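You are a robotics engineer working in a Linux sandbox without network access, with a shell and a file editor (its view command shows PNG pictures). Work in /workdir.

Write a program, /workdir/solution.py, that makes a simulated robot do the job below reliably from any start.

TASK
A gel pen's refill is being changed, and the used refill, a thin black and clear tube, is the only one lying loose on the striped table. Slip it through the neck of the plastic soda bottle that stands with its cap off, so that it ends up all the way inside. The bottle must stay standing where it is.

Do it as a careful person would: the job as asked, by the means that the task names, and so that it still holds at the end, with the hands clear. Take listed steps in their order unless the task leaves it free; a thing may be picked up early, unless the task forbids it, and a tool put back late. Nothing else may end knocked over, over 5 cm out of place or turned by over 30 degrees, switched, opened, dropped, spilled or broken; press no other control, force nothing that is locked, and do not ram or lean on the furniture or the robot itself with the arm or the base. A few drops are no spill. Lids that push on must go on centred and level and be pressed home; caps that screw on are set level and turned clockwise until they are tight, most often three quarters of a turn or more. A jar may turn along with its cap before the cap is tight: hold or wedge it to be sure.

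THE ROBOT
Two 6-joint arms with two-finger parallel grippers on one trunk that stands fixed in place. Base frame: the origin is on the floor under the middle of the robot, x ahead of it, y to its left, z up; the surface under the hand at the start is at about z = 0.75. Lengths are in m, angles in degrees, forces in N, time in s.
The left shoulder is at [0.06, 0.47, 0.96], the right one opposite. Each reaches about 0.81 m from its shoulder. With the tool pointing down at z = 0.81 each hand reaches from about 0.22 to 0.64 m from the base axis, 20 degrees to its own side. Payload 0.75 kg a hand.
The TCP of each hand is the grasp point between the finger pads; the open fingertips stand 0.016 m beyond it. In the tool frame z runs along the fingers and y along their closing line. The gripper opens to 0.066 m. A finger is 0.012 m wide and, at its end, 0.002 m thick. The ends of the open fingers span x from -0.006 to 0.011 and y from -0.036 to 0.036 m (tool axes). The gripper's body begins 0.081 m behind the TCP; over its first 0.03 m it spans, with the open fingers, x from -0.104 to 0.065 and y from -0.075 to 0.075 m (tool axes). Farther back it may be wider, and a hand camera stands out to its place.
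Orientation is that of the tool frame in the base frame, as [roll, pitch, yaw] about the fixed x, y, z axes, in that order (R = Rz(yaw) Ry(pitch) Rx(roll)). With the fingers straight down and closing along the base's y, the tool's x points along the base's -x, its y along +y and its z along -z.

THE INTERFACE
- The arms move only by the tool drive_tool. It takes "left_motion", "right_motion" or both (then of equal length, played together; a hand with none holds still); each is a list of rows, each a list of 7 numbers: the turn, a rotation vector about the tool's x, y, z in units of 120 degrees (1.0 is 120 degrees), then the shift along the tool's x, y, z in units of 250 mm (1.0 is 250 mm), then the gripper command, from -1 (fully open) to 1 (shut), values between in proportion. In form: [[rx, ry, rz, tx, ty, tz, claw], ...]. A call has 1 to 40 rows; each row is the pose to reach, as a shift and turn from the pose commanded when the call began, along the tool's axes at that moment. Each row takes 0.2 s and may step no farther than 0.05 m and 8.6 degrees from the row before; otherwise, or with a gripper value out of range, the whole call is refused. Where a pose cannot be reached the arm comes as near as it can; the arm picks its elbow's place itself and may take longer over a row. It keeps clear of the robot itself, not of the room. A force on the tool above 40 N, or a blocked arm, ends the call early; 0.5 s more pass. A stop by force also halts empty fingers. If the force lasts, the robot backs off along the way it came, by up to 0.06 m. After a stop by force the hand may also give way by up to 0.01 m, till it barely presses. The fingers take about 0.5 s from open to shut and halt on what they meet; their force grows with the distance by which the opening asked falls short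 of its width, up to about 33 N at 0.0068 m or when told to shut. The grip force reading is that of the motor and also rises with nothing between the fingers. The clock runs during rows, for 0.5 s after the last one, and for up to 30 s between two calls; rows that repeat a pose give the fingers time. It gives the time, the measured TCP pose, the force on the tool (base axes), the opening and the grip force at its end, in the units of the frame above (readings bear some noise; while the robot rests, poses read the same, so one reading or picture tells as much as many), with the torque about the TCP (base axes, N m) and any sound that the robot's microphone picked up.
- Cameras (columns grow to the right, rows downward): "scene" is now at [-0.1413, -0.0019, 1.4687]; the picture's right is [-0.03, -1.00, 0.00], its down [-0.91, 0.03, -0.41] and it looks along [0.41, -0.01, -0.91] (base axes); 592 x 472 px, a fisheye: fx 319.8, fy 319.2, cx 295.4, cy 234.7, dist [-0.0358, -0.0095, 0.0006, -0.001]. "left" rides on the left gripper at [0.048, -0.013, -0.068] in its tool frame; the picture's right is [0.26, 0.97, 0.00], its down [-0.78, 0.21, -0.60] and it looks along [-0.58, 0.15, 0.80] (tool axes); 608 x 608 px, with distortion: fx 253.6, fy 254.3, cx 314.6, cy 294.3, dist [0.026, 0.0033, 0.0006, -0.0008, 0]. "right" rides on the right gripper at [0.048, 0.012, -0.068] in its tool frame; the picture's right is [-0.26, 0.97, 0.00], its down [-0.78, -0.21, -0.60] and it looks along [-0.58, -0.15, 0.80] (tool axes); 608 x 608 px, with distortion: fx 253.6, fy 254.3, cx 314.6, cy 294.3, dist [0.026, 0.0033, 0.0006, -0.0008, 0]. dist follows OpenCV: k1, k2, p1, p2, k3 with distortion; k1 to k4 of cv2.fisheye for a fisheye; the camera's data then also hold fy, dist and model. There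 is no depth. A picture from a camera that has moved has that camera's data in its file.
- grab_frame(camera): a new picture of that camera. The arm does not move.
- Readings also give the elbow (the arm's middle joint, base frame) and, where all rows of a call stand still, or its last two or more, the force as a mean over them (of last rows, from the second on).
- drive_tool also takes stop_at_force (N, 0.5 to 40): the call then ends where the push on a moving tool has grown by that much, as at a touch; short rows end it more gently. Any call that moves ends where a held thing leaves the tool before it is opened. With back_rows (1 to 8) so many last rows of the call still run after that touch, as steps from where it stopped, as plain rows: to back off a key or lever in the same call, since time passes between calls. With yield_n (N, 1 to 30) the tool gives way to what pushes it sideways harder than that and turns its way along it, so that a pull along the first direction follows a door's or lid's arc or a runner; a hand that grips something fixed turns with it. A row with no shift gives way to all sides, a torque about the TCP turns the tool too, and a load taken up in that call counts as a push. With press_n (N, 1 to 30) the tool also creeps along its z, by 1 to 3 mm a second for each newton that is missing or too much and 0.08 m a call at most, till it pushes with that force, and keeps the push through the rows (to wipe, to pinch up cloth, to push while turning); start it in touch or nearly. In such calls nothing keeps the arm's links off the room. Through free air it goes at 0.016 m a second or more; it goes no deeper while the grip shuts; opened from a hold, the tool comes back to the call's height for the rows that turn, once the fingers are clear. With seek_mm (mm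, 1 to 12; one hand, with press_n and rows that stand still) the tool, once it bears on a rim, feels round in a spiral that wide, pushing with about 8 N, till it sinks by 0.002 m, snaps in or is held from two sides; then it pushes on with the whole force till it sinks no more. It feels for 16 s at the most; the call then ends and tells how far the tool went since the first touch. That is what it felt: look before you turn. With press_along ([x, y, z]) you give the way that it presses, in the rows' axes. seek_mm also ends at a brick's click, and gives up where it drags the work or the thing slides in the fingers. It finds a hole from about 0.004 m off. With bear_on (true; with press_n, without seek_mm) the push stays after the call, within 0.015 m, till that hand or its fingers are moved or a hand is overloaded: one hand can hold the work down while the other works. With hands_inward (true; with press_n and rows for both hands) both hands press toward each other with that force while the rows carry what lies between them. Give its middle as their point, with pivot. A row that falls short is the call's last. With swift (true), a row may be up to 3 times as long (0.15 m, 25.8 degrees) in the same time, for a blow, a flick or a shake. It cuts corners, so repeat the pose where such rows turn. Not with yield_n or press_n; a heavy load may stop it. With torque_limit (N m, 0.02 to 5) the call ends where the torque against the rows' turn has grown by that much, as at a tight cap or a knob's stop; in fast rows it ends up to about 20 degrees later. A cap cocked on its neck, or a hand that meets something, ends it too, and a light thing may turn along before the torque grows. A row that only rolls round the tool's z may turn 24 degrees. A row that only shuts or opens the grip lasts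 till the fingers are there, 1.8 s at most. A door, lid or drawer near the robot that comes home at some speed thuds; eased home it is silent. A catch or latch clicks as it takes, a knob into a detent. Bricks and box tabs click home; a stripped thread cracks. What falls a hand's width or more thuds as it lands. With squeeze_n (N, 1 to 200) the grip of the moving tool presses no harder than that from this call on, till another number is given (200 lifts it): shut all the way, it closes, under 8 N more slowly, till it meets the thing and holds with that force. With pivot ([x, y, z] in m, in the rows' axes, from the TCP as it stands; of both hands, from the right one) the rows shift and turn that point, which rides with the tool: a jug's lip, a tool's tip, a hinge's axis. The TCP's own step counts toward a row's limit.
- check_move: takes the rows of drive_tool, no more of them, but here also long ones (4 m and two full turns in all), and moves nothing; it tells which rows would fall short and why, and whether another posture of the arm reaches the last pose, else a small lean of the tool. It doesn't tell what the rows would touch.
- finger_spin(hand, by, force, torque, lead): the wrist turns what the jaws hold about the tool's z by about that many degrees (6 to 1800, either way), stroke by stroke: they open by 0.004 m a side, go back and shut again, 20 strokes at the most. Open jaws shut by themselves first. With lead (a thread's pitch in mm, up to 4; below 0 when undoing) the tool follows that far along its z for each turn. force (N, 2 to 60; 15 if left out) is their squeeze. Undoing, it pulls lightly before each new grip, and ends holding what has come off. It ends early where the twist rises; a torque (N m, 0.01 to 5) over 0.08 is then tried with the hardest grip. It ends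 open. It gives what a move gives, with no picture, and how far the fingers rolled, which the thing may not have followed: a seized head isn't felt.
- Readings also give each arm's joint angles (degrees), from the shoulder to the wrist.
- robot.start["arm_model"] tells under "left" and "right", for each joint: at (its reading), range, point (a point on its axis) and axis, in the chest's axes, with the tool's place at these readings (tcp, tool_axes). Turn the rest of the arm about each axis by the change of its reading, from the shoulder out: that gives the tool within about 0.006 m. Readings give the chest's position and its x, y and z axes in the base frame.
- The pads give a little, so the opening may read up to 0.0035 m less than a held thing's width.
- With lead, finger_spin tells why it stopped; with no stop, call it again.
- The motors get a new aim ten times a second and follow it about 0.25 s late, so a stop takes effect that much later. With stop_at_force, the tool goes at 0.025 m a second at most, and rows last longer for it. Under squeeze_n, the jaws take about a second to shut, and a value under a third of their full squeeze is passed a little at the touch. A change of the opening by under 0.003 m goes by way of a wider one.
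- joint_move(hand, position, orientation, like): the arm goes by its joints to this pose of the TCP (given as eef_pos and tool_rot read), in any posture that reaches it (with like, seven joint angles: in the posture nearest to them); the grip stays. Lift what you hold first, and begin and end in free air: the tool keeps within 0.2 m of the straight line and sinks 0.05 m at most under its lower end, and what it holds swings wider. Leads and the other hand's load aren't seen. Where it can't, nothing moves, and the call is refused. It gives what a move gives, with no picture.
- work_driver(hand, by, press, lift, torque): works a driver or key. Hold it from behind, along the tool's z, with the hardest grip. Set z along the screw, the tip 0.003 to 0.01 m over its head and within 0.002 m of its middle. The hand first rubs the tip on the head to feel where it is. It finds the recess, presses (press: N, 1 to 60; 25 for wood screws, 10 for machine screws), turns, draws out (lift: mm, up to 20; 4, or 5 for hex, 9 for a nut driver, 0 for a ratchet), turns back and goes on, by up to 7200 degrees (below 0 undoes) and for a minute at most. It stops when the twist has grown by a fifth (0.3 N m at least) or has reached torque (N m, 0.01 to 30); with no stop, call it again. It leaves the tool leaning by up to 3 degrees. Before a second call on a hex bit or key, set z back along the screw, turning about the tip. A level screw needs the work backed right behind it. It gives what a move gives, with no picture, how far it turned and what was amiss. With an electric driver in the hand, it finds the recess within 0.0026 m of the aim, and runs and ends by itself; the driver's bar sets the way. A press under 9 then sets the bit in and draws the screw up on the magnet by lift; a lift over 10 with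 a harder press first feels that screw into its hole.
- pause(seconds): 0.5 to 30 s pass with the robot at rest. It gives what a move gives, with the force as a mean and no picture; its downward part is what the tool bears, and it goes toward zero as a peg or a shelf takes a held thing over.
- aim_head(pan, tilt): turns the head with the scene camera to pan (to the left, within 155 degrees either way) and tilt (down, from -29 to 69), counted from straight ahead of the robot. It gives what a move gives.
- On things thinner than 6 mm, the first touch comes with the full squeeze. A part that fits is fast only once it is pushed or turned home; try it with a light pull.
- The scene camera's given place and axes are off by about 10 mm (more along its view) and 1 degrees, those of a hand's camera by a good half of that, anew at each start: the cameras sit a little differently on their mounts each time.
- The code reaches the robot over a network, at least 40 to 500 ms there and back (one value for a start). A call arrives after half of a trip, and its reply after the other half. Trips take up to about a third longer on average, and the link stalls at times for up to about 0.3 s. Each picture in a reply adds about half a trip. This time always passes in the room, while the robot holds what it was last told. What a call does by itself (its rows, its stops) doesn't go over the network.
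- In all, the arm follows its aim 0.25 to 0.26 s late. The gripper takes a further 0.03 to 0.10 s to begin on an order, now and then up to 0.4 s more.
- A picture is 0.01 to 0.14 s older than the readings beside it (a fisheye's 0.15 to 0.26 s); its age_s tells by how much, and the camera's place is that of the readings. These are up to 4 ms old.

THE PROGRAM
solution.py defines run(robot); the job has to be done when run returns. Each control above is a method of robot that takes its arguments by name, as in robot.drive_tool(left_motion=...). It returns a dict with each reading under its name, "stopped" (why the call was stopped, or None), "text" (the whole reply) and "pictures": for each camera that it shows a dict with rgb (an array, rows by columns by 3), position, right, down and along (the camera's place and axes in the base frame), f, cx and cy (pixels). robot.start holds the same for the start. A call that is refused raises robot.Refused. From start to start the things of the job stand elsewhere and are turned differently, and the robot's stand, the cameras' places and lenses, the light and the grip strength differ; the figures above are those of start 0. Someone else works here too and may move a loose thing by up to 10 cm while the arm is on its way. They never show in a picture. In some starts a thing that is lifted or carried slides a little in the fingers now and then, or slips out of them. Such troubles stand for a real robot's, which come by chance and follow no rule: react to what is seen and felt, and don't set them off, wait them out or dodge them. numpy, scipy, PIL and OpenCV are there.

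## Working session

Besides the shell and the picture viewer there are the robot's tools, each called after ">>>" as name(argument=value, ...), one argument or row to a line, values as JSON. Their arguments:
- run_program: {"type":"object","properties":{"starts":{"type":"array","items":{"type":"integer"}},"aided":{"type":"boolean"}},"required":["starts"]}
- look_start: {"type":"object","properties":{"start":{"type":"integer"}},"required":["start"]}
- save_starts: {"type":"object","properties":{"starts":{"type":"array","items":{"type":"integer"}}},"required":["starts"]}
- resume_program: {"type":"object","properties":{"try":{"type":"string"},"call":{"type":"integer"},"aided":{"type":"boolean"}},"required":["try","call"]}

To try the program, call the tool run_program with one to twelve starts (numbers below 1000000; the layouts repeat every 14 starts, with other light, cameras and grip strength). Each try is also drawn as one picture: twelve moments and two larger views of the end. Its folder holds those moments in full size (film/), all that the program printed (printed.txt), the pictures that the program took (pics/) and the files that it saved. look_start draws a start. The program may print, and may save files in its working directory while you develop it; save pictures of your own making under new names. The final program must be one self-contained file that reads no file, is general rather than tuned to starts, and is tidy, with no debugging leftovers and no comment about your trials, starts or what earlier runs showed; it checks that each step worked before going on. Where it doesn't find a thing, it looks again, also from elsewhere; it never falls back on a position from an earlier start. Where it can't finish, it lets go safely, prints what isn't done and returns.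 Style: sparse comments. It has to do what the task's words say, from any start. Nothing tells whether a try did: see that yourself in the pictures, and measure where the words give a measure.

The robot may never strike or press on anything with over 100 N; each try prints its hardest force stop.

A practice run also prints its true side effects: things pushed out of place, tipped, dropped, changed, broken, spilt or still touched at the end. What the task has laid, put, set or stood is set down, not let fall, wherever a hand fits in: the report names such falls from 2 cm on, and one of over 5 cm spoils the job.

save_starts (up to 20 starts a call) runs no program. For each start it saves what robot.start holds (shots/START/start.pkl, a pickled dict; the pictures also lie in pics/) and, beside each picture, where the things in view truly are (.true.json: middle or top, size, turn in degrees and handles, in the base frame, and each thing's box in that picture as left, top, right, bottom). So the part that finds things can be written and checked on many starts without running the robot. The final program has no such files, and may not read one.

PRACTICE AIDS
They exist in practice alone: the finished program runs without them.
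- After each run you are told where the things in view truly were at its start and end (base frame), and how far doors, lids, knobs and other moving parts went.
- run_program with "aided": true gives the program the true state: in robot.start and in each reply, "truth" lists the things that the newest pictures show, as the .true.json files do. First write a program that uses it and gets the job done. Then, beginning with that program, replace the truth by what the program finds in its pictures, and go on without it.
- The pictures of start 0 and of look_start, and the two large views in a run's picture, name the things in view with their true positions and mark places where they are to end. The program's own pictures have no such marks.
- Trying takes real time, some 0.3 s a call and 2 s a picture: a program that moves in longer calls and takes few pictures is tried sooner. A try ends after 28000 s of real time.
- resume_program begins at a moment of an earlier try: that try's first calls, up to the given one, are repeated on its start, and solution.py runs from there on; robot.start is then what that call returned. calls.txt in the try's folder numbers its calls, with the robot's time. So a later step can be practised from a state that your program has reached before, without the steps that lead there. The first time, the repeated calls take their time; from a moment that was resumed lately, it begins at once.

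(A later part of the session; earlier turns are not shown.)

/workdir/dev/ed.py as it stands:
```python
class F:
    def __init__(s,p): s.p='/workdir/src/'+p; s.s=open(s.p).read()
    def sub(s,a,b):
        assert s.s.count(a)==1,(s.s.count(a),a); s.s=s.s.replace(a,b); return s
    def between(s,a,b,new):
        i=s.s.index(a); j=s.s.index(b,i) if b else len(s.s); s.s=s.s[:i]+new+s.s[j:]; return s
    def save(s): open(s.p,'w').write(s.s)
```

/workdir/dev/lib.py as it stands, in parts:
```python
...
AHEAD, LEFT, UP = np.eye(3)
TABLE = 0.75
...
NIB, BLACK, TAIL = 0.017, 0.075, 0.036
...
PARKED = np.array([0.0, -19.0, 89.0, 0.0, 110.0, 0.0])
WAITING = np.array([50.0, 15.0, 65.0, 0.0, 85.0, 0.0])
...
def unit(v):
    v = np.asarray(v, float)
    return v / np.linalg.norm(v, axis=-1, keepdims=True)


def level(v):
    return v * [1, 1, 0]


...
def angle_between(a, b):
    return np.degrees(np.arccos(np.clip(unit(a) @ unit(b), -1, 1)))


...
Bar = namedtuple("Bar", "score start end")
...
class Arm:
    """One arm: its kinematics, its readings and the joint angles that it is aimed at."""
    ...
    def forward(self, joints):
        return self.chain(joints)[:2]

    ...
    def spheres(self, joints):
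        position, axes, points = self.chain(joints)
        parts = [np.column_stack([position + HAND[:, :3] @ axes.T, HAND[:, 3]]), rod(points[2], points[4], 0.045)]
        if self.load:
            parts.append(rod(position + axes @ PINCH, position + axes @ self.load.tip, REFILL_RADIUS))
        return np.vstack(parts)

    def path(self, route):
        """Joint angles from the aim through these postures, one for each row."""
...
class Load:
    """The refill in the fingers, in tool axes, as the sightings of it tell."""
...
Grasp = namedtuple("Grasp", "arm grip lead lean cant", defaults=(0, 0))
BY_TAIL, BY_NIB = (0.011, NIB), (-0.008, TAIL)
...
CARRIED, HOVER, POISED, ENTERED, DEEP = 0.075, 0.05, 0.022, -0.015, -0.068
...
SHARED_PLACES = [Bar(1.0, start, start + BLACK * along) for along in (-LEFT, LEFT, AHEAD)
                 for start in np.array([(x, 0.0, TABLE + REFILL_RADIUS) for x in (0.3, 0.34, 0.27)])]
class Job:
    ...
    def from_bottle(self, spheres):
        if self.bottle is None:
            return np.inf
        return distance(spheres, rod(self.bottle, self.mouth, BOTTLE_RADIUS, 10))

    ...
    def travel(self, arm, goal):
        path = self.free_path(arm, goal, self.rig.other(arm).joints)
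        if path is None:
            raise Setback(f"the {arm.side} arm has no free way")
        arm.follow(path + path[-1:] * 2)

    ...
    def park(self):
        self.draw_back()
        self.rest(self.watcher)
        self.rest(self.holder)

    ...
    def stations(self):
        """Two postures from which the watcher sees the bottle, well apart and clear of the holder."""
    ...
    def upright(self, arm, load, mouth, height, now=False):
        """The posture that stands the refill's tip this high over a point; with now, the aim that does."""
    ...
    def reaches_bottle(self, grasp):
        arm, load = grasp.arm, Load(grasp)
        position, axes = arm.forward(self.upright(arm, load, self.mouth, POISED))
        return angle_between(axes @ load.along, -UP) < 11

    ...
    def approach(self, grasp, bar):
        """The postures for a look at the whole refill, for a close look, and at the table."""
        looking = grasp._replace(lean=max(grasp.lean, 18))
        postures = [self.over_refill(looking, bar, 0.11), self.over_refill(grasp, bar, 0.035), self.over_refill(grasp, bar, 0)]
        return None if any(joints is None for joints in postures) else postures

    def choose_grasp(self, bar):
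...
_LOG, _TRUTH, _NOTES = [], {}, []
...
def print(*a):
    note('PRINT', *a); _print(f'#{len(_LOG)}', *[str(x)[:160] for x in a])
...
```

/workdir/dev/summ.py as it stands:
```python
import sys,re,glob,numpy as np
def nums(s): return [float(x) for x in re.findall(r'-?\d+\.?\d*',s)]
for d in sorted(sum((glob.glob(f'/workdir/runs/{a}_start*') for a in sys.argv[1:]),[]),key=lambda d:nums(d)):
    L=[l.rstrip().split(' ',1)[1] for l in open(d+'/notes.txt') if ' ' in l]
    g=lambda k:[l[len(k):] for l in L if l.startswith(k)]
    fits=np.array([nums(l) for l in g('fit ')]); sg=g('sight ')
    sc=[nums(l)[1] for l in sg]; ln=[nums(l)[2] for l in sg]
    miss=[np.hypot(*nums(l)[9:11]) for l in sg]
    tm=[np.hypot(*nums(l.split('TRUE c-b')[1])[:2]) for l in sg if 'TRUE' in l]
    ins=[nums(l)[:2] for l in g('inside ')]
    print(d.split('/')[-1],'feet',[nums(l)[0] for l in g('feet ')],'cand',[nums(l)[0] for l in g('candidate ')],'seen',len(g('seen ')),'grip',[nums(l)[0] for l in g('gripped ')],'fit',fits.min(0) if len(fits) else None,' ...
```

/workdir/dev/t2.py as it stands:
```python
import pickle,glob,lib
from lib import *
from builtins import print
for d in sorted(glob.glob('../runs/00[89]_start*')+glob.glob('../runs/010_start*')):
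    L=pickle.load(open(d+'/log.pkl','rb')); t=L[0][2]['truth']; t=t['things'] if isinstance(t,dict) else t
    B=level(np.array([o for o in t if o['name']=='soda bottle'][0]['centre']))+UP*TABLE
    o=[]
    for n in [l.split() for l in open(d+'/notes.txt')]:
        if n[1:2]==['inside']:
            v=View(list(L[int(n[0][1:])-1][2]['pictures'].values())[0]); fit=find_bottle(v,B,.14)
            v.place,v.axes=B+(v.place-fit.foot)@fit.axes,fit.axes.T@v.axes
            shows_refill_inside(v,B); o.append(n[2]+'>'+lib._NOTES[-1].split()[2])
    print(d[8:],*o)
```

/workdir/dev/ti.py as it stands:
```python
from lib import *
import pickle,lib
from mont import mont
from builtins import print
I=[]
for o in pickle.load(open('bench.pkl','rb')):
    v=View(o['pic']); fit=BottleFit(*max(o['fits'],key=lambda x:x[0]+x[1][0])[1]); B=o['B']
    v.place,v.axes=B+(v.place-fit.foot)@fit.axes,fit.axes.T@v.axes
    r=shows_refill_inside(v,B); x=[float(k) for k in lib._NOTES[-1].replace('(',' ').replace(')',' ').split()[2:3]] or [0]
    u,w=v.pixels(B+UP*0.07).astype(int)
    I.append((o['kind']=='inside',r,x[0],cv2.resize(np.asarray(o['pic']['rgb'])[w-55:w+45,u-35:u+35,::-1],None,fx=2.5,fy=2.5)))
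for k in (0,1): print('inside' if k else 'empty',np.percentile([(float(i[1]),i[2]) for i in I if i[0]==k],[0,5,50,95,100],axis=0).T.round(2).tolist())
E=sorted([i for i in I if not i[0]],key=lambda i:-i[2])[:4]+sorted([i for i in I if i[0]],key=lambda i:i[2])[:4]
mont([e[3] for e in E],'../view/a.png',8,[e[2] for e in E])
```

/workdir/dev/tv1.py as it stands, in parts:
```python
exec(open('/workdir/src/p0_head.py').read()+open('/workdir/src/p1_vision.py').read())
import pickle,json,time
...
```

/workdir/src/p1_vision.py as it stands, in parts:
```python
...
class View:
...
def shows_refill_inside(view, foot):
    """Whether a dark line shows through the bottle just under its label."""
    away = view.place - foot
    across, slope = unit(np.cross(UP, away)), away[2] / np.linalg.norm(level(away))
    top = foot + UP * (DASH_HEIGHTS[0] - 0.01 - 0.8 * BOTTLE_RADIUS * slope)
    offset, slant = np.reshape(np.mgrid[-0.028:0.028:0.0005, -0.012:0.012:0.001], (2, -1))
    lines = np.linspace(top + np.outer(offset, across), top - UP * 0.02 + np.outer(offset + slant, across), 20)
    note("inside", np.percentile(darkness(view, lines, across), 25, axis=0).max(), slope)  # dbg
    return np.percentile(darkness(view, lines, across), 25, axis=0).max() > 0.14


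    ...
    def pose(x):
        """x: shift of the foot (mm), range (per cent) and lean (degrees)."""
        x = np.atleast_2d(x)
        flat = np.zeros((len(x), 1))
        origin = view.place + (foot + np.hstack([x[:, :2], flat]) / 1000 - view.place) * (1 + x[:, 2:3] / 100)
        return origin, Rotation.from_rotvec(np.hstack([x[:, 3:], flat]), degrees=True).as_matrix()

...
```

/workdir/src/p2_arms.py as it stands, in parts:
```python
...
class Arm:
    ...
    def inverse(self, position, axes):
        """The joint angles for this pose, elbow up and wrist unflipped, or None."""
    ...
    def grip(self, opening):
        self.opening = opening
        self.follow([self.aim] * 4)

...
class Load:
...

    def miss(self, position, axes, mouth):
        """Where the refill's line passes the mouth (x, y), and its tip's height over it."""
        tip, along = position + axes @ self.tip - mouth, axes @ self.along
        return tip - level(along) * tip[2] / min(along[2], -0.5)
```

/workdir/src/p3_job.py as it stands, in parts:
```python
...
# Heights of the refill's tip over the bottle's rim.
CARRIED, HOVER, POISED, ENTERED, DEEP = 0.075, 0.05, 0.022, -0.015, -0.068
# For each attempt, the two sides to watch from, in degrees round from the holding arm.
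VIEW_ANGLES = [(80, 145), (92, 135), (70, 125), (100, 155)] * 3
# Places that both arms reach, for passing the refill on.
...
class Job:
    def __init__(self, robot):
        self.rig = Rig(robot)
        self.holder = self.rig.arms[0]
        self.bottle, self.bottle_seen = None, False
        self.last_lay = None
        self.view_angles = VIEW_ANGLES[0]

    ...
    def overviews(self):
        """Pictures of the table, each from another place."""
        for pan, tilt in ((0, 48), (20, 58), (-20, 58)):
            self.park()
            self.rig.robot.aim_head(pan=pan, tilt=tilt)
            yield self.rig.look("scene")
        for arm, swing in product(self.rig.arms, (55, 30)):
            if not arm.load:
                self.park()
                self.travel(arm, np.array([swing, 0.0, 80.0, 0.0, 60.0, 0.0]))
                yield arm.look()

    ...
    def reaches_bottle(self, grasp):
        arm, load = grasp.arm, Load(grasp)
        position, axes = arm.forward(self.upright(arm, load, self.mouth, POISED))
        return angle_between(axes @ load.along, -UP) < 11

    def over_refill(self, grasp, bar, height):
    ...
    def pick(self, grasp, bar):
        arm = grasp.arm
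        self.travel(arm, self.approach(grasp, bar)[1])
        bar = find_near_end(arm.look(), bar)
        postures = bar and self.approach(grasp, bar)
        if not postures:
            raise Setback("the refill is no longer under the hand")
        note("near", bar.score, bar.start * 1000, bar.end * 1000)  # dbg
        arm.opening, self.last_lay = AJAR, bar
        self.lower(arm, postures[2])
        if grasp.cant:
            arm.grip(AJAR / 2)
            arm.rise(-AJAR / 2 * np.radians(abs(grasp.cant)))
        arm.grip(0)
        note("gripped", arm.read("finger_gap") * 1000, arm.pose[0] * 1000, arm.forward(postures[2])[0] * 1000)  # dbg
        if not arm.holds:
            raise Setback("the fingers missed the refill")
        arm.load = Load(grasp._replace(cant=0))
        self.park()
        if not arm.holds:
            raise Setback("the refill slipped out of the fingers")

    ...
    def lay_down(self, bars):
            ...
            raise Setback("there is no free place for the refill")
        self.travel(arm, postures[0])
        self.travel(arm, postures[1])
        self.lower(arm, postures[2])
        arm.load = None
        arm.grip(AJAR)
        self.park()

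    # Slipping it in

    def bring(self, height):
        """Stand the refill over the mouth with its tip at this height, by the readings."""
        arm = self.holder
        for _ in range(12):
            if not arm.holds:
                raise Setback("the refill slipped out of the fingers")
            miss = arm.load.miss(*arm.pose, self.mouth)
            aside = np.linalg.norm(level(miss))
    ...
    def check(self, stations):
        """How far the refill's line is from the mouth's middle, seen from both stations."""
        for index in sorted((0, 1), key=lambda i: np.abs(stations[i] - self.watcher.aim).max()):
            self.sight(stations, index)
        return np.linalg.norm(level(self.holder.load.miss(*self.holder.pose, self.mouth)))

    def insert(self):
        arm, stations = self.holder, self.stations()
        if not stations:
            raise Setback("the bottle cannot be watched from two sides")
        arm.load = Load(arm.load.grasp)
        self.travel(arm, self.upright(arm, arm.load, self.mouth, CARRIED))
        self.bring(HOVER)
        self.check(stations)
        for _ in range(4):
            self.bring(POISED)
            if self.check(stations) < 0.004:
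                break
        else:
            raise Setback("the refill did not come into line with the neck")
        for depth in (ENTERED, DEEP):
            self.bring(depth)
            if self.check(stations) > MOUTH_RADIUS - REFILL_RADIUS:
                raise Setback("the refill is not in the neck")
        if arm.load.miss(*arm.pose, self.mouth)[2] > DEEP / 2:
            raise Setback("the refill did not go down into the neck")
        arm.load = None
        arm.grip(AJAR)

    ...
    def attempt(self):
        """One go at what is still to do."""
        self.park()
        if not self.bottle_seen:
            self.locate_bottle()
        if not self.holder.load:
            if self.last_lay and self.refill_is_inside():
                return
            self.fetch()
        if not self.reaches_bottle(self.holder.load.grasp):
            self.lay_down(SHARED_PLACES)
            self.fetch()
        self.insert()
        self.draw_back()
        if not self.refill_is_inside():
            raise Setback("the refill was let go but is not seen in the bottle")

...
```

```bash
cd /workdir && grep -E "feet|fit |bottle|candidate|seen|grasp" runs/012_start834823/notes.txt | head -12 | cut -c1-150; python dev/summ.py 012 | cut -c1-150; cd dev && cat > sweep.py <<'E'
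import pickle,numpy as np,time,sys
import lib
from lib import *
from builtins import print
from multiprocessing import Pool
L=pickle.load(open('../runs/009_start33/log.pkl','rb'))
class R: start=L[0][2]
Arm.joints=property(lambda s: getattr(s,'aim',PARKED))
def follow(s,path): s.aim=path[-1]
Arm.follow=follow
def one(a):
    r,b=a; j=Job(R); j.bottle=np.array([*b,TABLE]); r=np.array([*r,.7525])
    if np.linalg.norm((r-j.bottle)[:2])<.14: return '.'
    try:
        st='1'; S=j.stations()
        if not S: return st
        st='2'; j.travel(j.watcher,S[0]); j.park()
        st='3'; c=j.choose_grasp(Bar(1,r+LEFT*.028,r-LEFT*.047))
        if not c: return st
        def pick(c):
            g,bar=c; j.holder=a=g.arm; P=j.approach(g,bar); j.travel(a,P[0]); j.travel(a,P[1]); a.aim=P[2]; a.load=Load(g); Arm.holds=True; j.park()
        st='4'; pick(c); res=j.holder.side[0]
        if not j.reaches_bottle(c[0]):
            st='5'; bar=next((x for x in SHARED_PLACES if j.approach(c[0],x)),None)
            if bar is None: return st
            j.holder.load=None; j.park(); c=j.choose_grasp(bar if c[0].lead==NIB else Bar(1,bar.end,bar.start))
            if not c or not j.reaches_bottle(c[0]): return '6'
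            pick(c); res='p'
        if c[0].lead==TAIL: res=res.upper()
        a=j.holder; st='7'; S=j.stations()
        if not S: return st
        st='8'; j.travel(a,j.upright(a,a.load,j.mouth,CARRIED))
        st='9'
        for h in (HOVER,DEEP):
            a.aim=j.upright(a,a.load,j.mouth,h)
            for s in S: j.travel(j.watcher,s)
        st='0'; a.load=None; j.park()
        return res
    except Setback: return st
if __name__=='__main__':
    xs,ys=np.arange(.62,.25,-.05),np.arange(.1,-.41,-.05)
    with Pool(2) as p:
        for r in [(.33,.04),(.43,.04),(.43,.19),(.48,-.01),(.28,.14)]:
            print(r,'y:',ys); res=p.map(one,[(r,(x,y)) for x in xs for y in ys])
            for i,x in enumerate(xs): print('%.2f'%x,' '.join(res[i*len(ys):(i+1)*len(ys)]))
E
time python sweep.py
```

```text
#5 feet 0.11 [ 527.  -100.5  750. ]
#7 fit 0.15 0.91
#7 bottle 0.91 [465.8 -95.3 750. ] [ 1.25 -2.44]
#10 candidate 0.77 [490.6 110.  752.5] [491.1  35.  752.5]
#10 grasp left (0.01 0.02 0 0) [490.6 110.  752.5] [491.1  35.  752.5]
#12 seen 0.85 [432.9 118.8 752.5] [429.   44.9 752.5]
#12 grasp left (0.01 0.02 0 0) [432.9 118.8 752.5] [429.   44.9 752.5]
#14 seen 0.96 [431.7 113.2 752.5] [426.2  39.4 752.5]
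#34 fit 0.18 0.89
#34 bottle 0.89 [464.1 -95.1 750. ] [ 1.6  -2.01]
#36 fit 0.17 0.82
#36 bottle 0.82 [464.7 -93.1 750. ] [ 0.17 -2.19]
012_start268847 feet [0.28] cand [0.7] seen 1 grip [4.0] fit [0.42 0.83] held 0.90 65-79 miss 12 3 4 1 true  in [[0.79, 1.65], [0.83, 1.58]] bring 17
012_start376955 feet [0.14] cand [0.92] seen 1 grip [3.6] fit [0.23 0.45] held 0.94 66-76 miss 12 2 3 1 true  in [[0.59, 1.68], [0.51, 1.61]] bring 15
012_start556785 feet [0.21] cand [0.8] seen 1 grip [4.0] fit [0.26 0.82] held 0.89 61-79 miss 18 1 3 1 true  in [[0.67, 1.61], [0.58, 1.55]] bring 16
012_start654153 feet [0.19] cand [0.87] seen 1 grip [4.0] fit [0.23 0.82] held 0.94 61-79 miss 7 0 1 1 true  in [[0.61, 1.66], [0.6, 1.67]] bring 14
012_start684703 feet [0.27] cand [0.76] seen 1 grip [3.8] fit [0.29 0.81] held 0.91 68-83 miss 22 3 2 1 true  in [[0.69, 1.65], [0.59, 1.67]] bring 15
012_start724981 feet [0.21] cand [0.77] seen 1 grip [3.9] fit [0.3 0.8] held 0.89 66-80 miss 16 3 4 0 true  in [[0.64, 1.63], [0.67, 1.56]] bring 16
012_start776835 feet [0.31] cand [0.91] seen 1 grip [4.0] fit [0.34 0.81] held 0.77 59-79 miss 3 1 1 2 true  in [[0.75, 1.68], [0.69, 1.67]] bring 13
012_start778831 feet [0.24] cand [0.77] seen 1 grip [3.7] fit [0.15 0.79] held 0.92 62-76 miss 12 1 0 1 true  in [[0.42, 1.64], [0.48, 1.62]] bring 14
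012_start834823 feet [0.11] cand [0.77] seen 2 grip [3.8] fit [0.1 0.8] held 0.95 56-75 miss 6 2 1 2 true  in [[0.56, 1.62], [0.66, 1.59]] bring 14
012_start883391 feet [0.27] cand [0.81] seen 1 grip [3.5] fit [0.32 0.85] held 0.93 68-79 miss 17 2 2 2 true  in [[0.81, 1.62], [0.71, 1.52]] bring 16
012_start968125 feet [0.17] cand [0.83] seen 1 grip [3.3] fit [0.14 0.8 ] held 0.94 70-79 miss 13 3 1 1 true  in [[0.7, 1.54], [0.56, 1.64]] bring 14
012_start989237 feet [0.23] cand [0.75] seen 1 grip [3.8] fit [0.17 0.8 ] held 0.94 68-78 miss 17 2 1 1 true  in [[0.56, 1.52], [0.56, 1.68]] bring 15
(0.33, 0.04) y: [ 0.1   0.05  0.   -0.05 -0.1  -0.15 -0.2  -0.25 -0.3  -0.35 -0.4 ]
0.62 l l l l l R R R 7 1 1
0.57 l l l l l l R R R 7 1
0.52 l l l l l l l R R R 1
0.47 l l l l l l l R R R 1
0.42 . . . . l l l l R R 1
0.37 . . . . l l l l R R 1
0.32 . . . . l l l l l R 1
0.27 . . . . l l l l l R R
(0.43, 0.04) y: [ 0.1   0.05  0.   -0.05 -0.1  -0.15 -0.2  -0.25 -0.3  -0.35 -0.4 ]
0.62 l l l l l R R R 7 1 1
0.57 l l l l l l R R R 7 1
0.52 . . . . l l l R R R 1
0.47 . . . . l l l R R R 1
0.42 . . . . l l l l R R 1
0.37 . . . . l l l l R R 1
0.32 . . . l l l l l l R 1
0.27 l l l l l l l l l R R
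(0.43, 0.19) y: [ 0.1   0.05  0.   -0.05 -0.1  -0.15 -0.2  -0.25 -0.3  -0.35 -0.4 ]
0.62 l l l l l P P P 7 1 1
0.57 l l l l l l P P P 7 1
0.52 . l l l l l l P P P 1
0.47 . l l l l l l P P P 1
0.42 . l l l l l l l P P 1
0.37 . l l l l l l l P P 1
0.32 l l l l l l l l l P 1
0.27 l l l l l l l l l P P
(0.48, -0.01) y: [ 0.1   0.05  0.   -0.05 -0.1  -0.15 -0.2  -0.25 -0.3  -0.35 -0.4 ]
0.62 l l l l l R R R 7 1 1
0.57 R . . . . l R R R 7 1
0.52 . . . . . l l R R R 1
0.47 . . . . . l l R R R 1
0.42 . . . . . l l l R R 1
0.37 R . . . l l l l R R 1
0.32 l l l l l l l l l R 1
0.27 l l l l l l l l l R R
(0.28, 0.14) y: [ 0.1   0.05  0.   -0.05 -0.1  -0.15 -0.2  -0.25 -0.3  -0.35 -0.4 ]
0.62 l l l l l R R R 7 1 1
0.57 l l l l l l R R R 7 1
0.52 l l l l l l l R R R 1
0.47 l l l l l l l R R R 1
0.42 l l l l l l l l R R 1
0.37 . . l l l l l l R R 1
0.32 . . l l l l l l l R 1
0.27 . . l l l l l l l R R
real	1m14.461s
user	2m20.010s
sys	0m0.141s
```

```bash
cd /workdir/dev && cat > t3.py <<'E'
import pickle,numpy as np,glob,re
from lib import *
from builtins import print
L=pickle.load(open('../runs/009_start33/log.pkl','rb'))
class R: start=L[0][2]
j=Job(R); a=j.holder
for d in (.6,.7,.74,.76,.78,.79,.8,.81,.82,.83):
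    o=[]
    for lean in (-24,-6,0,6,24):
        ld=Load(Grasp(a,*BY_TAIL,lean)); m=level(a.shoulder)+d*unit([.4,-.67,0])+UP*.98
        q=j.upright(a,ld,m,POISED); p,ax=a.forward(q); j.bottle=m-UP*.23
        o.append('%4.1f/%2.0f/%2.0f'%(angle_between(ax@ld.along,-UP),q[2],1000*j.from_bottle(a.spheres(j.upright(a,ld,m,DEEP)))))
    print(d,*o)
print(a.shoulder,[round(np.linalg.norm((b-a.shoulder)[:2]),3) for r,b in pickle.load(open('lay.pkl','rb')).values()])
for d in sorted(glob.glob('../runs/01[12]_start*')):
    b=[l for l in open(d+'/notes.txt') if ' bring ' in l]
    if int(d.split('start')[1])%14 in (5,6,8): print(d[8:],[l.split(']')[1].split()[0] for l in b[-8::2]])
E
python t3.py
```

```text
0.6  0.0/106/ 5  0.0/107/ 7  0.0/105/ 8  0.0/102/ 8  0.0/90/10
0.7  0.0/77/ 5  0.0/79/ 7  0.0/77/ 8  0.0/74/ 8  0.0/57/10
0.74  0.0/62/ 5  0.0/64/ 7  0.0/62/ 8  0.0/59/ 8  0.0/33/10
0.76  0.0/52/ 5  0.0/55/ 7  0.0/53/ 8  0.0/48/ 8  3.5/31/10
0.78  0.0/40/ 5  0.0/44/ 7  0.0/41/ 8  0.0/35/ 8  7.4/30/10
0.79  0.5/31/11  0.0/37/ 7  0.0/32/ 8  1.8/31/ 8  9.5/29/10
0.8  6.7/29/39  1.7/31/ 7  2.7/31/ 8  4.4/30/ 8 11.6/29/10
0.81  9.8/29/46  5.2/29/ 7  5.8/29/ 8  7.2/29/ 8 13.8/28/ 9
0.82 13.5/30/57  9.2/27/13  9.2/28/13 10.2/28/11 16.1/28/ 8
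0.83 18.7/30/67 14.0/24/21 13.1/26/23 13.5/27/21 18.6/27/13
[0.06 0.47 0.96] [np.float64(0.735), np.float64(0.784), np.float64(0.698), np.float64(0.687), np.float64(0.627), np.float64(0.71), np.float64(0.7), np.float64(0.681), np.float64(0.692), np.float64(0.69), np.float64(0.766), np.float64(0.707), np.float64(0.761), np.float64(0.649)]
011_start103 ['0.23', '0.45', '1.37', '0.15']
011_start104 ['0.60', '0.21', '0.42', '0.09']
011_start106 ['0.25', '0.38', '0.57', '0.18']
012_start268847 ['0.28', '0.32', '0.74', '0.16']
012_start376955 ['0.22', '0.26', '0.55', '0.12']
012_start556785 ['0.31', '0.42', '0.08', '0.22']
012_start684703 ['0.62', '0.13', '1.01', '0.13']
012_start724981 ['0.26', '0.59', '1.07', '0.10']
012_start883391 ['0.20', '0.05', '0.18', '0.18']
```

```bash
cd /workdir/dev && python - <<'E'
from ed import F
f=F('p3_job.py')
f.sub("self.last_lay = None\n","self.last_lay, self.tries_with_grip = None, 0\n")
f.sub('''        position, axes = arm.forward(self.upright(arm, load, self.mouth, POISED))
        return angle_between(axes @ load.along, -UP) < 11
''','''        return load.slant(arm.forward(self.upright(arm, load, self.mouth, POISED))[1]) < MOST_SLANT / 2
''')
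f.sub('''CARRIED, HOVER, POISED, ENTERED, DEEP = 0.075, 0.05, 0.022, -0.015, -0.068
''','''CARRIED, HOVER, POISED, ENTERED, DEEP = 0.075, 0.05, 0.022, -0.015, -0.068
MOST_SLANT = 14
''')
f.sub("arm.load = Load(grasp._replace(cant=0))","arm.load, self.tries_with_grip = Load(grasp._replace(cant=0)), 0")
f.sub('''        arm.load = Load(arm.load.grasp)
''','''        arm.load = Load(arm.load.grasp)
        self.tries_with_grip += 1
''')
f.sub("if self.check(stations) < 0.004:","if self.check(stations) < 0.004 and arm.load.slant(arm.pose[1]) < MOST_SLANT:")
f.sub('''    # Slipping it in
''','''    def put_back(self):
        if self.holder.load:
            self.lay_down([self.last_lay, *SHARED_PLACES])

    # Slipping it in
''')
f.sub('''        if not self.holder.load:
            if self.last_lay and''','''        if self.tries_with_grip >= 3:
            self.tries_with_grip = 0
            self.put_back()
        if not self.holder.load:
            if self.last_lay and''')
f.sub('''        self.park()
        if self.holder.load:
            self.lay_down([self.last_lay, *SHARED_PLACES])
''','''        self.park()
        self.put_back()
''')
f.save()
F('p2_arms.py').sub('''    def miss(self, position''','''    def slant(self, axes):
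        return angle_between(axes @ self.along, -UP)

    def miss(self, position''').save()
F('p1_vision.py').sub('top - UP * 0.02 +','top - UP * 0.015 +').sub('-0.012:0.012:0.001','-0.009:0.009:0.001').save()
E
cat > inject.py <<'E'

_inner = _run
def _run(robot):
    b = tuple(np.round(np.array(_TRUTH['soda bottle']['centre'][:2]) * 1000))
    mode = min(_MODES.items(), key=lambda kv: np.abs(np.subtract(_LAY[kv[0]], b)).sum())[1]
    del VIEW_ANGLES[6:]
    print('mode', mode); state = {}
    def once(k):
        first = k not in state; state[k] = 1; return first
    insert, bring, reaches, inspect, pick, lower = Job.insert, Job.bring, Job.reaches_bottle, Job.inspect, Job.pick, Job.lower
    def drop(arm):
        arm.grip(0.012); arm.grip(0)
    if mode[0] == 'relay':
        Job.reaches_bottle = lambda s, g: g.arm.side == 'right' and reaches(s, g)
    if mode[0] == 'tilt':
        def f(s, g, bar):
            if not once(1): return pick(s, g, bar)
            pick(s, g._replace(lean=mode[1]), bar); g.arm.load = Load(g)
        Job.pick = f
    if mode[0] == 'off':
        def f(s, a, q):
            if once(1):
                p, ax = a.forward(q); q = a.inverse(p + ax[:, 0] * mode[1], ax)
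            lower(s, a, q)
        Job.lower = f
    if mode[0] == 'dropat':
        def f(s, h):
            bring(s, h)
            if h == mode[1] and once(1): drop(s.holder)
        Job.bring = f
    if mode[0] == 'droplift':
        rest = Job.rest
        def f(s, a):
            if a.load and once(1):
                p = a.path([WAITING]); a.follow(p[:mode[1]]); drop(a)
            rest(s, a)
        Job.rest = f
    _inner(robot)
E
python - <<'E' >> inject.py
import pickle
print('_LAY =',{k:(round(b[0]*1000),round(b[1]*1000)) for k,(r,b) in pickle.load(open('lay.pkl','rb')).items()})
print("_MODES = {2:('relay',),10:('relay',),3:('tilt',22),5:('off',0.03),11:('tilt',-22),0:('off',0.05)}")
E
cd .. && ./build.sh dbg dev/inject.py && cd dev && python ti.py && python t2.py | tail -2
```

```text
1112 solution.py
empty [[0.0, 0.0, 0.0, 0.0, 0.0], [0.0, 0.0, 0.02, 0.04, 0.05]]
inside [[1.0, 1.0, 1.0, 1.0, 1.0], [0.41, 0.47, 0.64, 0.93, 1.07]]
010_start33 0.05>0.27 0.03>0.34 0.62>0.61 0.58>0.57
010_start36 0.05>0.39 0.29>0.40 0.05>0.40 0.05>0.44 0.66>0.70 0.62>0.64
```

>>> run_program(
  starts=[44,52,45,47,53,42],
  aided=true,
)

```text
start 44: the program ran to its end; ended at 213 s after 111 calls; force stops 6, the hardest at 40 N; side effects: none; picture: runs/013_start44/film.png
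truly, at the start (base frame, m): old refill middle [0.381, 0.136, 0.752], turned 0.0 degrees; soda bottle middle [0.311, -0.163, 0.865], turned 172.0 degrees
truly, at the end (base frame, m): old refill middle [0.298, -0.03, 0.753], turned -1.0 degrees; soda bottle middle [0.311, -0.163, 0.865], turned 172.0 degrees; case lid middle [0.484, 0.431, 0.779], turned to -0.0 degrees (shut 0.0, open 170.0); bead case middle [0.484, 0.431, 0.771], turned -117.0 degrees
truly, parts that move: case lid turns from 0 (shut) to 170 (open) degrees: -0 at the start, -0 to -0 on the way, -0 at the end
#1 mode ('relay',)
#49 Setback: stopped in row 4 (right hand): the force on the tool passed its limit at 40 N (the readings are from after the stop); the commanded pose is now the mea
#60 Setback: stopped in row 4 (right hand): the force on the tool passed its limit at 40 N (the readings are from after the stop); the commanded pose is now the mea
#72 Setback: stopped in row 4 (right hand): the force on the tool passed its limit at 40 N (the readings are from after the stop); the commanded pose is now the mea
#84 Setback: stopped in row 4 (right hand): the force on the tool passed its limit at 40 N (the readings are from after the stop); the commanded pose is now the mea
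#96 Setback: stopped in row 4 (right hand): the force on the tool passed its limit at 40 N (the readings are from after the stop); the commanded pose is now the mea
#108 Setback: stopped in row 4 (right hand): the force on the tool passed its limit at 40 N (the readings are from after the stop); the commanded pose is now the mea
#112 Not done: the refill was not seen inside the bottle.
calls 112 pics 22 cpu 15

start 52: the program ran to its end; ended at 187 s after 95 calls; force stops 0; side effects: none; picture: runs/013_start52/film.png
truly, at the start (base frame, m): old refill middle [0.381, 0.186, 0.752], turned 0.0 degrees; soda bottle middle [0.456, -0.092, 0.865], turned -56.0 degrees
truly, at the end (base frame, m): old refill middle [0.441, -0.085, 0.818], turned -27.0 degrees; soda bottle middle [0.456, -0.092, 0.865], turned -56.0 degrees; case lid middle [0.484, 0.481, 0.779], turned to -0.0 degrees (shut 0.0, open 170.0); bead case middle [0.484, 0.481, 0.771], turned -117.0 degrees
truly, parts that move: case lid turns from 0 (shut) to 170 (open) degrees: -0 at the start, -0 to -0 on the way, -0 at the end
#1 mode ('relay',)
#96 The refill is in the bottle.
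calls 96 pics 19 cpu 13

start 45: the program ran to its end; ended at 127 s after 67 calls; force stops 0; side effects: none; picture: runs/013_start45/film.png
truly, at the start (base frame, m): old refill middle [0.431, 0.086, 0.752], turned 0.0 degrees; soda bottle middle [0.461, -0.094, 0.865], turned 118.0 degrees
truly, at the end (base frame, m): old refill middle [0.45, -0.103, 0.817], turned -122.0 degrees; soda bottle middle [0.461, -0.094, 0.865], turned 118.0 degrees
#1 mode ('tilt', 22)
#68 The refill is in the bottle.
calls 68 pics 17 cpu 11

start 47: the program ran to its end; ended at 112 s after 58 calls; force stops 0; side effects: none; picture: runs/013_start47/film.png
truly, at the start (base frame, m): old refill middle [0.431, 0.036, 0.752], turned 0.0 degrees; soda bottle middle [0.463, -0.203, 0.865], turned 3.0 degrees
truly, at the end (base frame, m): old refill middle [0.455, -0.192, 0.817], turned -96.0 degrees; soda bottle middle [0.463, -0.203, 0.865], turned 4.0 degrees
#1 mode ('off', 0.03)
#59 The refill is in the bottle.
calls 59 pics 15 cpu 9

start 53: the program ran to its end; ended at 118 s after 58 calls; force stops 0; side effects: none; picture: runs/013_start53/film.png
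truly, at the start (base frame, m): old refill middle [0.431, 0.086, 0.752], turned 0.0 degrees; soda bottle middle [0.372, -0.074, 0.865], turned -37.0 degrees
truly, at the end (base frame, m): old refill middle [0.373, -0.07, 0.815], turned -126.0 degrees; soda bottle middle [0.372, -0.074, 0.865], turned -37.0 degrees; wooden bead middle [0.486, 0.358, 0.771], turned -90.0 degrees; wooden bead middle [0.495, 0.371, 0.771], turned 35.0 degrees; wooden bead middle [0.5, 0.351, 0.771], turned -65.0 degrees
truly, parts that move: case lid turns from 0 (shut) to 170 (open) degrees: -0 at the start, -0 to -0 on the way, -0 at the end; lower notebook cover turns from 0 (shut) to 178 (open) degrees: -0 at the start, -0 to -0 on the way, -0 at the end
#1 mode ('tilt', -22)
#59 The refill is in the bottle.
calls 59 pics 15 cpu 9

start 42: the program ran to its end; ended at 256 s after 136 calls; force stops 1, the hardest at 40 N; side effects: soda bottle tipped; soda bottle was pushed out of place; picture: runs/013_start42/film.png
truly, at the start (base frame, m): old refill middle [0.331, 0.086, 0.752], turned 0.0 degrees; soda bottle middle [0.445, -0.156, 0.865], turned 18.0 degrees
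truly, at the end (base frame, m): old refill middle [0.327, 0.142, 0.753], turned 0.0 degrees; soda bottle middle [0.465, -0.016, 0.779], turned -175.0 degrees; wooden bead middle [0.4, 0.385, 0.771], turned 160.0 degrees; wooden bead middle [0.395, 0.371, 0.771], turned 35.0 degrees; case lid middle [0.434, 0.381, 0.779], turned to -0.0 degrees (shut 0.0, open 170.0); wooden bead middle [0.386, 0.358, 0.771], turned -90.0 degrees; wooden bead middle [0.414, 0.378, 0.771], turned -175.0 degrees; wooden bead middle [0.409, 0.364, 0.771], turned 60.0 degrees; wooden bead middle [0.4, 0.351, 0.771], turned -65.0 degrees; wooden bead middle [0.428, 0.371, 0.771], turned -150.0 degrees; wooden bead middle [0.423, 0.357, 0.771], turned 85.0 degrees; bead case middle [0.434, 0.381, 0.771], turned -117.0 degrees; wooden bead middle [0.415, 0.344, 0.771], turned -40.0 degrees; wooden bead middle [0.442, 0.363, 0.771], turned -125.0 degrees; wooden bead middle [0.438, 0.35, 0.771], turned 109.0 degrees; wooden bead middle [0.429, 0.337, 0.771], turned -14.0 degrees
truly, parts that move: case lid turns from 0 (shut) to 170 (open) degrees: -0 at the start, -0 to -0 on the way, -0 at the end
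#1 mode ('off', 0.05)
#42 Setback: the held refill was not seen.
#72 Setback: the left arm fell short.
#80 Setback: the bottle is not seen where it was.
#99 Setback: the right arm has no free way.
#107 Setback: stopped in row 28 (right hand): the force on the tool passed its limit at 40 N (the readings are from after the stop) (hand on the other arm); the comm
#118 Setback: the right arm has no free way.
#137 Not done: the refill was not seen inside the bottle.
calls 137 pics 24 cpu 24
```

```bash
cd /workdir && awk -F'[# ]' '$2>=40 && $2<=52' runs/013_start44/notes.txt | cut -c1-260; echo; awk -F'[# ]' '$2>=24 && $2<=108' runs/013_start42/notes.txt | grep -v " fit \| held " | cut -c1-200
```

```text
#40 down -1.40 0.00 5.10 5.68
#43 path left [  0. -19.  89.   0. 110.   0.] () 18 [571.9 784.6 400. ]
#46 candidate 0.95 [276.2   4.5 752.5] [275.5 -67.5 752.5]
#46 path right [ 68.6  64.8  19.3  -6.9 112.6 -22.6] () 20 [ 61.8 298.8 109.2]
#46 grasp right (0.01 0.02 0 0) [276.2   4.5 752.5] [275.5 -67.5 752.5]
#46 path right [ 68.6  64.8  19.3  -6.9 112.6 -22.6] () 20 [ 61.8 300.5 109.2]
#48 tips [-3.2  0.4 -0. ] 0.98
#48 seen 0.98 [291.7   0.6 752.5] [291.2 -71.4 752.5]
#48 path right [ 70.3  57.5  34.3 -15.3 102.  -19.2] () 2 [ 82.7 305.1 103.4]
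#48 grasp right (0.01 0.02 0 10) [291.7   0.6 752.5] [291.2 -71.4 752.5]
#48 path right [ 70.3  57.5  34.3 -15.3 102.  -19.2] () 2 [ 82.7 307.1 103.4]
#49 TEXT stopped in row 4 (right hand): the force on the tool passed its limit at 40 N (the readings are from after the stop); the commanded pose is now the measured one
#49 PRINT Setback: stopped in row 4 (right hand): the force on the tool passed its limit at 40 N (the readings are from after the stop); the commanded pose is now the measured one.
#50 path right [  0. -19.  89.   0. 110.   0.] () 20 [288.5 780.7 400. ]
#52 stations ((90 0.25) (135 0.25))
#52 path left [ 60.5  19.6  66.4  11.6  68.5 -25.3] () 17 [125.8 322.5 301.1]

#24 down 0.90 0.00 4.70 9.04
#25 TRUTH old refill 328.00 86.00 753.00 0.00 90
#26 gripped 3.70 [331.6  79.5 766.5] [331.7 131.7 766. ]
#26 TRUTH old refill 326.00 93.00 831.00 2.00 92
#27 path left [50. 15. 65.  0. 85.  0.] () 29 [243.5 431.7 300.3]
#28 stations ((80 0.25) (145 0.25))
#28 path left [59.  36.9 53.6  0.  -0.5 -0. ] () 16 [ 42.5 237.3 302.5]
#29 bring [-1.4  4.6 75.4] 0.80 [ 0.09  0.81  2.57  0.   -4.18  0.  ] [58.9 36.4 54.   0.3  0.5 -0.3]
#30 bring [ 1.  -0.6 58.7] 0.20 [ 0.02  0.07  1.43  0.   -1.32  0.09] [59.  37.3 56.2  2.9 -3.6 -3. ]
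#31 bring [ 0.7  0.4 49.6] 0.20 [ 0.03  0.03 -0.18  0.    0.24  0.18] [59.  37.3 57.9  2.2 -5.2 -2.4]
#31 path right [ 53.7 -16.1 110.  -16.5  62.9  37.1] () 9 [125.8  40.9 301. ]
#33 bottle 0.87 [ 440.4 -165.3  750. ] [-0.22  0.28]
#33 sight 0 1.00 81.50 [38.5 -2.  23.5] [ 1.   -0.01  0.03] [  4.9 -12.   98.6] TRUE c-b [-16. -13.] tilt 178 yaw -96.0 tip 111 btilt 0
#33 path right [ 10.8   2.5  90.   27.3  80.9 -78.1] ([ 10.8 -17.5  90.   27.3 100.9 -78.1]) 19 [125.9  87.5 301. ]
#35 bottle 0.89 [ 448.7 -159.1  750. ] [1.01 0.37]
#35 sight 1 1.00 36.00 [ 30.3 -18.8  18.5] [1.   0.01 0.03] [ -9.8 -16.2 104.6] TRUE c-b [-16. -13.] tilt 178 yaw -96.0 tip 109 btilt 0
#35 bring [ -9.8 -16.2 104.6] 1.99 [-1.5  -1.31  1.14  0.    1.86  1.05] [59.  37.4 58.2  2.  -5.4 -2.2]
#36 bring [-0.5 -1.6 89.3] 1.01 [-0.02 -0.27  4.61  0.   -5.27 -0.4 ] [57.4 37.4 59.3 -3.4 -3.8  4.5]
#37 bring [ 2.   2.8 71.5] 0.40 [ 0.22  0.92  2.17  0.   -3.48  0.13] [57.3 37.2 63.6  1.8 -8.4 -1.2]
#38 bring [-1.7 -0.1 65.1] 1.16 [-0.12  1.45  0.08  0.   -0.37  0.04] [ 57.7  37.1  66.    0.8 -12.3   0. ]
#39 bring [-0.9 -1.3 54.8] 0.91 [-0.12  1.11  0.88  0.   -1.08  0.  ] [ 57.6  38.1  66.1  -0.3 -13.1   1.1]
#40 bring [ 0.1 -0.1 38.2] 0.17 [-0.01  1.1   1.31  0.   -2.48  0.15] [ 57.4  39.2  66.7  -1.3 -13.9   1.8]
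#41 bring [ 1.1  0.8 21.4] 0.47 [ 0.14 -0.02 -0.02  0.   -0.07 -0.46] [ 57.4  40.3  68.2   0.4 -16.4   0.8]
#42 bottle 0.87 [ 448.4 -161.1  750. ] [0.99 0.15]
#43 path right [  0. -19.  89.   0. 110.   0.] () 14 [314.1 258.4 399.8]
#44 path left [50. 15. 65.  0. 85.  0.] () 15 [243.5 431.1 310.2]
#45 stations ((90 0.25) (135 0.25))
#45 path left [59.  36.9 53.6  0.  -0.5 -0. ] () 16 [ 42.5 236.3 302.5]
#46 bring [-0.9  3.9 76.1] 0.30 [ 0.11  0.97  1.93  0.   -3.19 -0.07] [58.9 36.3 54.4 -1.  -0.3  1. ]
#47 bring [ 1.1 -0.2 59.1] 0.20 [ 0.02 -0.01  1.77  0.   -1.8   0.2 ] [58.9 37.4 55.9 -3.7 -3.2  3.5]
#48 bring [ 1.4 -0.1 49.8] 0.30 [ 0.03 -0.23  0.38  0.   -0.17  0.3 ] [58.9 37.6 57.3 -0.2 -4.8 -0.1]
#48 path right [ 45.5 -19.2 112.8  -7.8  59.4  16.8] () 8 [125.8  52.9 301. ]
#50 bottle 0.89 [ 445.4 -164.1  750. ] [0.57 0.28]
#50 sight 0 1.00 81.50 [35.5 -2.5 19.5] [ 1. -0.  0.] [  0.8  -7.1 100.4] TRUE c-b [-14. -15.] tilt 180 yaw -95.0 tip 109 btilt 0
#50 path right [ 13.2  -4.7  98.5  25.7  74.2 -67.4] () 7 [125.9  81.9 301. ]
#52 bottle 0.89 [ 447.  -163.8  750. ] [ 0.98 -0.14]
#52 sight 1 0.95 42.50 [ 27.4 -18.7  17.9] [1.   0.01 0.  ] [-12.5 -13.1 106.9] TRUE c-b [-14. -15.] tilt 180 yaw -95.0 tip 108 btilt 0
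#52 bring [-12.5 -13.1 106.9] 0.47 [-1.43 -1.35  2.55  0.   -1.38  0.43] [59.  37.7 57.8  1.1 -5.  -0.8]
#53 bring [-0.9 -1.  89.7] 1.52 [-0.13 -0.24  5.05  0.   -6.32  0.16] [57.6 37.7 60.2  0.1 -6.1  0.5]
#54 bring [ 0.8  1.5 72.2] 0.21 [ 0.12  1.13  1.36  0.   -2.28 -0.02] [ 57.4  37.4  65.3   1.  -12.7  -0.3]
#55 bring [-0.2  1.2 67.9] 1.06 [ 0.02  1.52  0.03  0.   -0.5   0.12] [ 57.5  37.4  66.8   0.3 -15.    0.3]
#56 bring [-1.7 -1.  54.9] 0.55 [-0.14  1.25  0.89  0.   -1.6  -0.04] [ 57.6  38.5  66.9  -0.3 -15.8   1.1]
#57 bring [ 1.3 -0.5 39.7] 0.31 [ 0.06  1.07  1.37  0.   -2.14 -0.01] [ 57.4  39.8  67.5   0.  -17.3   0.8]
#58 bring [ 0.7  0.3 22.2] 0.20 [ 0.07 -0.01  0.09  0.   -0.13 -0.19] [ 57.4  40.8  68.8   0.  -19.4   0.9]
#59 bottle 0.89 [ 446.8 -164.4  750. ] [ 0.88 -0.29]
#59 sight 1 0.89 74.00 [ 27.3 -22.5  17.5] [1.   0.01 0.  ] [-2.9 -1.6 22.3] TRUE c-b [-3. -2.] tilt 179 yaw -94.0 tip 23 btilt 0
#59 path right [ 45.5 -19.2 112.8  -7.8  59.4  16.8] () 7 [125.8  78.6 301. ]
#61 bottle 0.89 [ 445.2 -164.   750. ] [0.48 0.28]
#61 sight 0 0.98 73.50 [ 26.9 -22.9  17.9] [1. 0. 0.] [-3.1 -1.7 21. ] TRUE c-b [-3. -2.] tilt 180 yaw -94.0 tip 21 btilt 0
#61 bring [-3.1 -1.7 21. ] 0.71 [-0.22  1.49  0.94  0.   -2.57 -0.7 ] [ 57.4  40.9  69.   -0.1 -19.4   0.9]
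#62 bring [-0.8  -1.16  4.74] 0.14 [-0.1   1.46  0.88  0.   -2.22  0.07] [ 57.3  42.3  69.8   0.6 -21.9  -0.4]
#63 bring [ -0.1  -0.  -13.3] 0.20 [-0.01  0.19  0.06  0.   -0.29  0.2 ] [ 57.2  43.7  70.7   0.1 -24.   -0.1]
#64 bottle 0.88 [ 443.9 -164.6  750. ] [0.28 0.23]
#64 sight 0 0.98 74.50 [ 27.  -23.1  18. ] [ 1.   -0.    0.01] [ -0.1  -0.2 -13.4] TRUE c-b [-1. -1.] tilt 180 yaw -94.0 tip -13 btilt 0
#64 path right [ 13.2  -4.7  98.5  25.7  74.2 -67.4] () 7 [125.9 131.  301. ]
#66 bottle 0.89 [ 447.4 -162.9  750. ] [ 0.98 -0.1 ]
#66 sight 1 0.88 73.00 [ 26.3 -23.8  17.9] [1.   0.01 0.01] [ -0.6  -0.2 -14.3] TRUE c-b [-1.  0.] tilt 180 yaw -94.0 tip -14 btilt 0
#66 bring [ -0.6  -0.2 -14.3] 0.36 [-0.06  1.77  0.4   0.   -2.13  0.36] [ 57.2  43.7  70.8   0.1 -24.   -0.1]
#67 bring [ -0.3  -0.5 -30.9] 0.23 [-0.04  1.72  0.33  0.   -1.85 -0.12] [ 57.1  45.5  71.2  -0.4 -26.3   0.7]
#68 bring [  0.6  -0.5 -39.5] 1.16 [ 0.02  1.29  0.38  0.   -0.52 -0.13] [ 57.   46.8  71.3  -0.4 -28.6   0.8]
#69 bring [  0.7  -0.6 -42.7] 1.34 [ 0.01  1.21  0.4   0.   -0.31 -0.25] [ 57.   47.2  71.3  -0.5 -29.2   1.1]
#70 bring [  1.2  -0.  -44.7] 1.71 [ 0.06  1.05  0.42  0.    0.24 -0.2 ] [ 57.   47.5  71.3  -0.6 -29.9   1. ]
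#71 bring [  1.2   0.2 -46.9] 1.58 [0.12 1.19 0.32 0.   0.02 0.36] [ 56.9  47.6  71.3  -0.6 -29.9   0.5]
#72 PRINT Setback: the left arm fell short.
#72 path right [  0. -19.  89.   0. 110.   0.] () 13 [314.1 332.4 399.8]
#74 path left [50. 15. 65.  0. 85.  0.] () 19 [243.5 428.9 312.2]
#74 TRUTH soda bottle 464.00 -16.00 779.00 -175.00 90
#76 stations ((70 0.25) (125 0.25))
#76 path left [59.  36.9 53.6  0.  -0.5 -0. ] () 16 [ 42.5 233.9 302.5]
#77 bring [-0.4  3.3 61.5] 1.60 [ 0.07 -0.32  3.89  0.   -5.16  0.14] [58.9 37.5 54.2 -0.7  0.   0.5]
#78 bring [-0.   1.1 45.9] 0.50 [ 0.09 -0.14 -0.21  0.   -0.1  -0.22] [58.9 37.4 58.   1.6 -4.9 -1.4]
#78 path right [ 17.3 -11.1 105.3  22.3  68.1 -53.9] () 11 [125.9  78.6 301. ]
#80 PRINT Setback: the bottle is not seen where it was.
#80 path right [  0. -19.  89.   0. 110.   0.] () 11 [314.1 244.2 399.8]
#81 path left [50. 15. 65.  0. 85.  0.] () 16 [243.5 426.5 300.3]
#83 path left [50. 15. 65.  0. 85.  0.] () 3 [243.5 426.9 300.3]
#86 feet 0.05 [470.  -9. 750.]
#86 stations ((100 0.25) (155 0.25))
#86 path right [47.   4.2 87.8  1.9 60.  -4.2] () 12 [125.8  90.5 301. ]
#88 path right [ 26.3  42.3  27.9  28.2 102.6 -71.3] () 10 [125.9 141.3 301. ]
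#90 feet 0.05 [354.5 382.5 750. ]
#91 path right [  0. -19.  89.   0. 110.   0.] () 15 [447.8 425.9 399.8]
#92 path left [50. 15. 65.  0. 85.  0.] () 3 [144.4 426.8 300.3]
#95 feet 0.06 [494.   16.5 750. ]
#95 stations ((90 0.25) (145 0.25))
#95 path right [50.8 11.3 78.4 -3.7 62.6  8. ] () 13 [125.8  53.1 301. ]
#97 path right [ 28.3  47.3  18.3  26.9 102.9 -61.6] () 10 [125.9 126.1 301. ]
#99 feet 0.05 [377. 378. 750.]
#99 stations ((75 0.33) (115 0.40))
#99 PRINT Setback: the right arm has no free way.
#100 path right [  0. -19.  89.   0. 110.   0.] () 14 [779.9 426.3 399.8]
#101 path left [50. 15. 65.  0. 85.  0.] () 3 [193.4 428.4 300.3]
#103 path left [50. 15. 65.  0. 85.  0.] () 3 [193.4 428.9 300.3]
#106 feet 0.05 [354.5 381.  750. ]
#106 stations ((75 0.33) (115 0.40))
#106 path right [ 79.9  43.1  30.6 -20.1  58.1  24.7] ([ 79.9  23.1  30.6 -20.1  78.1  24.7]) 26 [209.5   3.1 332.5]
#107 TEXT stopped in row 28 (right hand): the force on the tool passed its limit at 40 N (the readings are from after the stop) (hand on the other arm); the commanded pose is now the measured one
#107 PRINT Setback: stopped in row 28 (right hand): the force on the tool passed its limit at 40 N (the readings are from after the stop) (hand on the other arm); the commanded pose is now the measure
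#108 path right [  0. -19.  89.   0. 110.   0.] ([ 79.9  23.   31.8 -20.1  79.1  24.9]) 26 [781.1 424.7 399.8]
```

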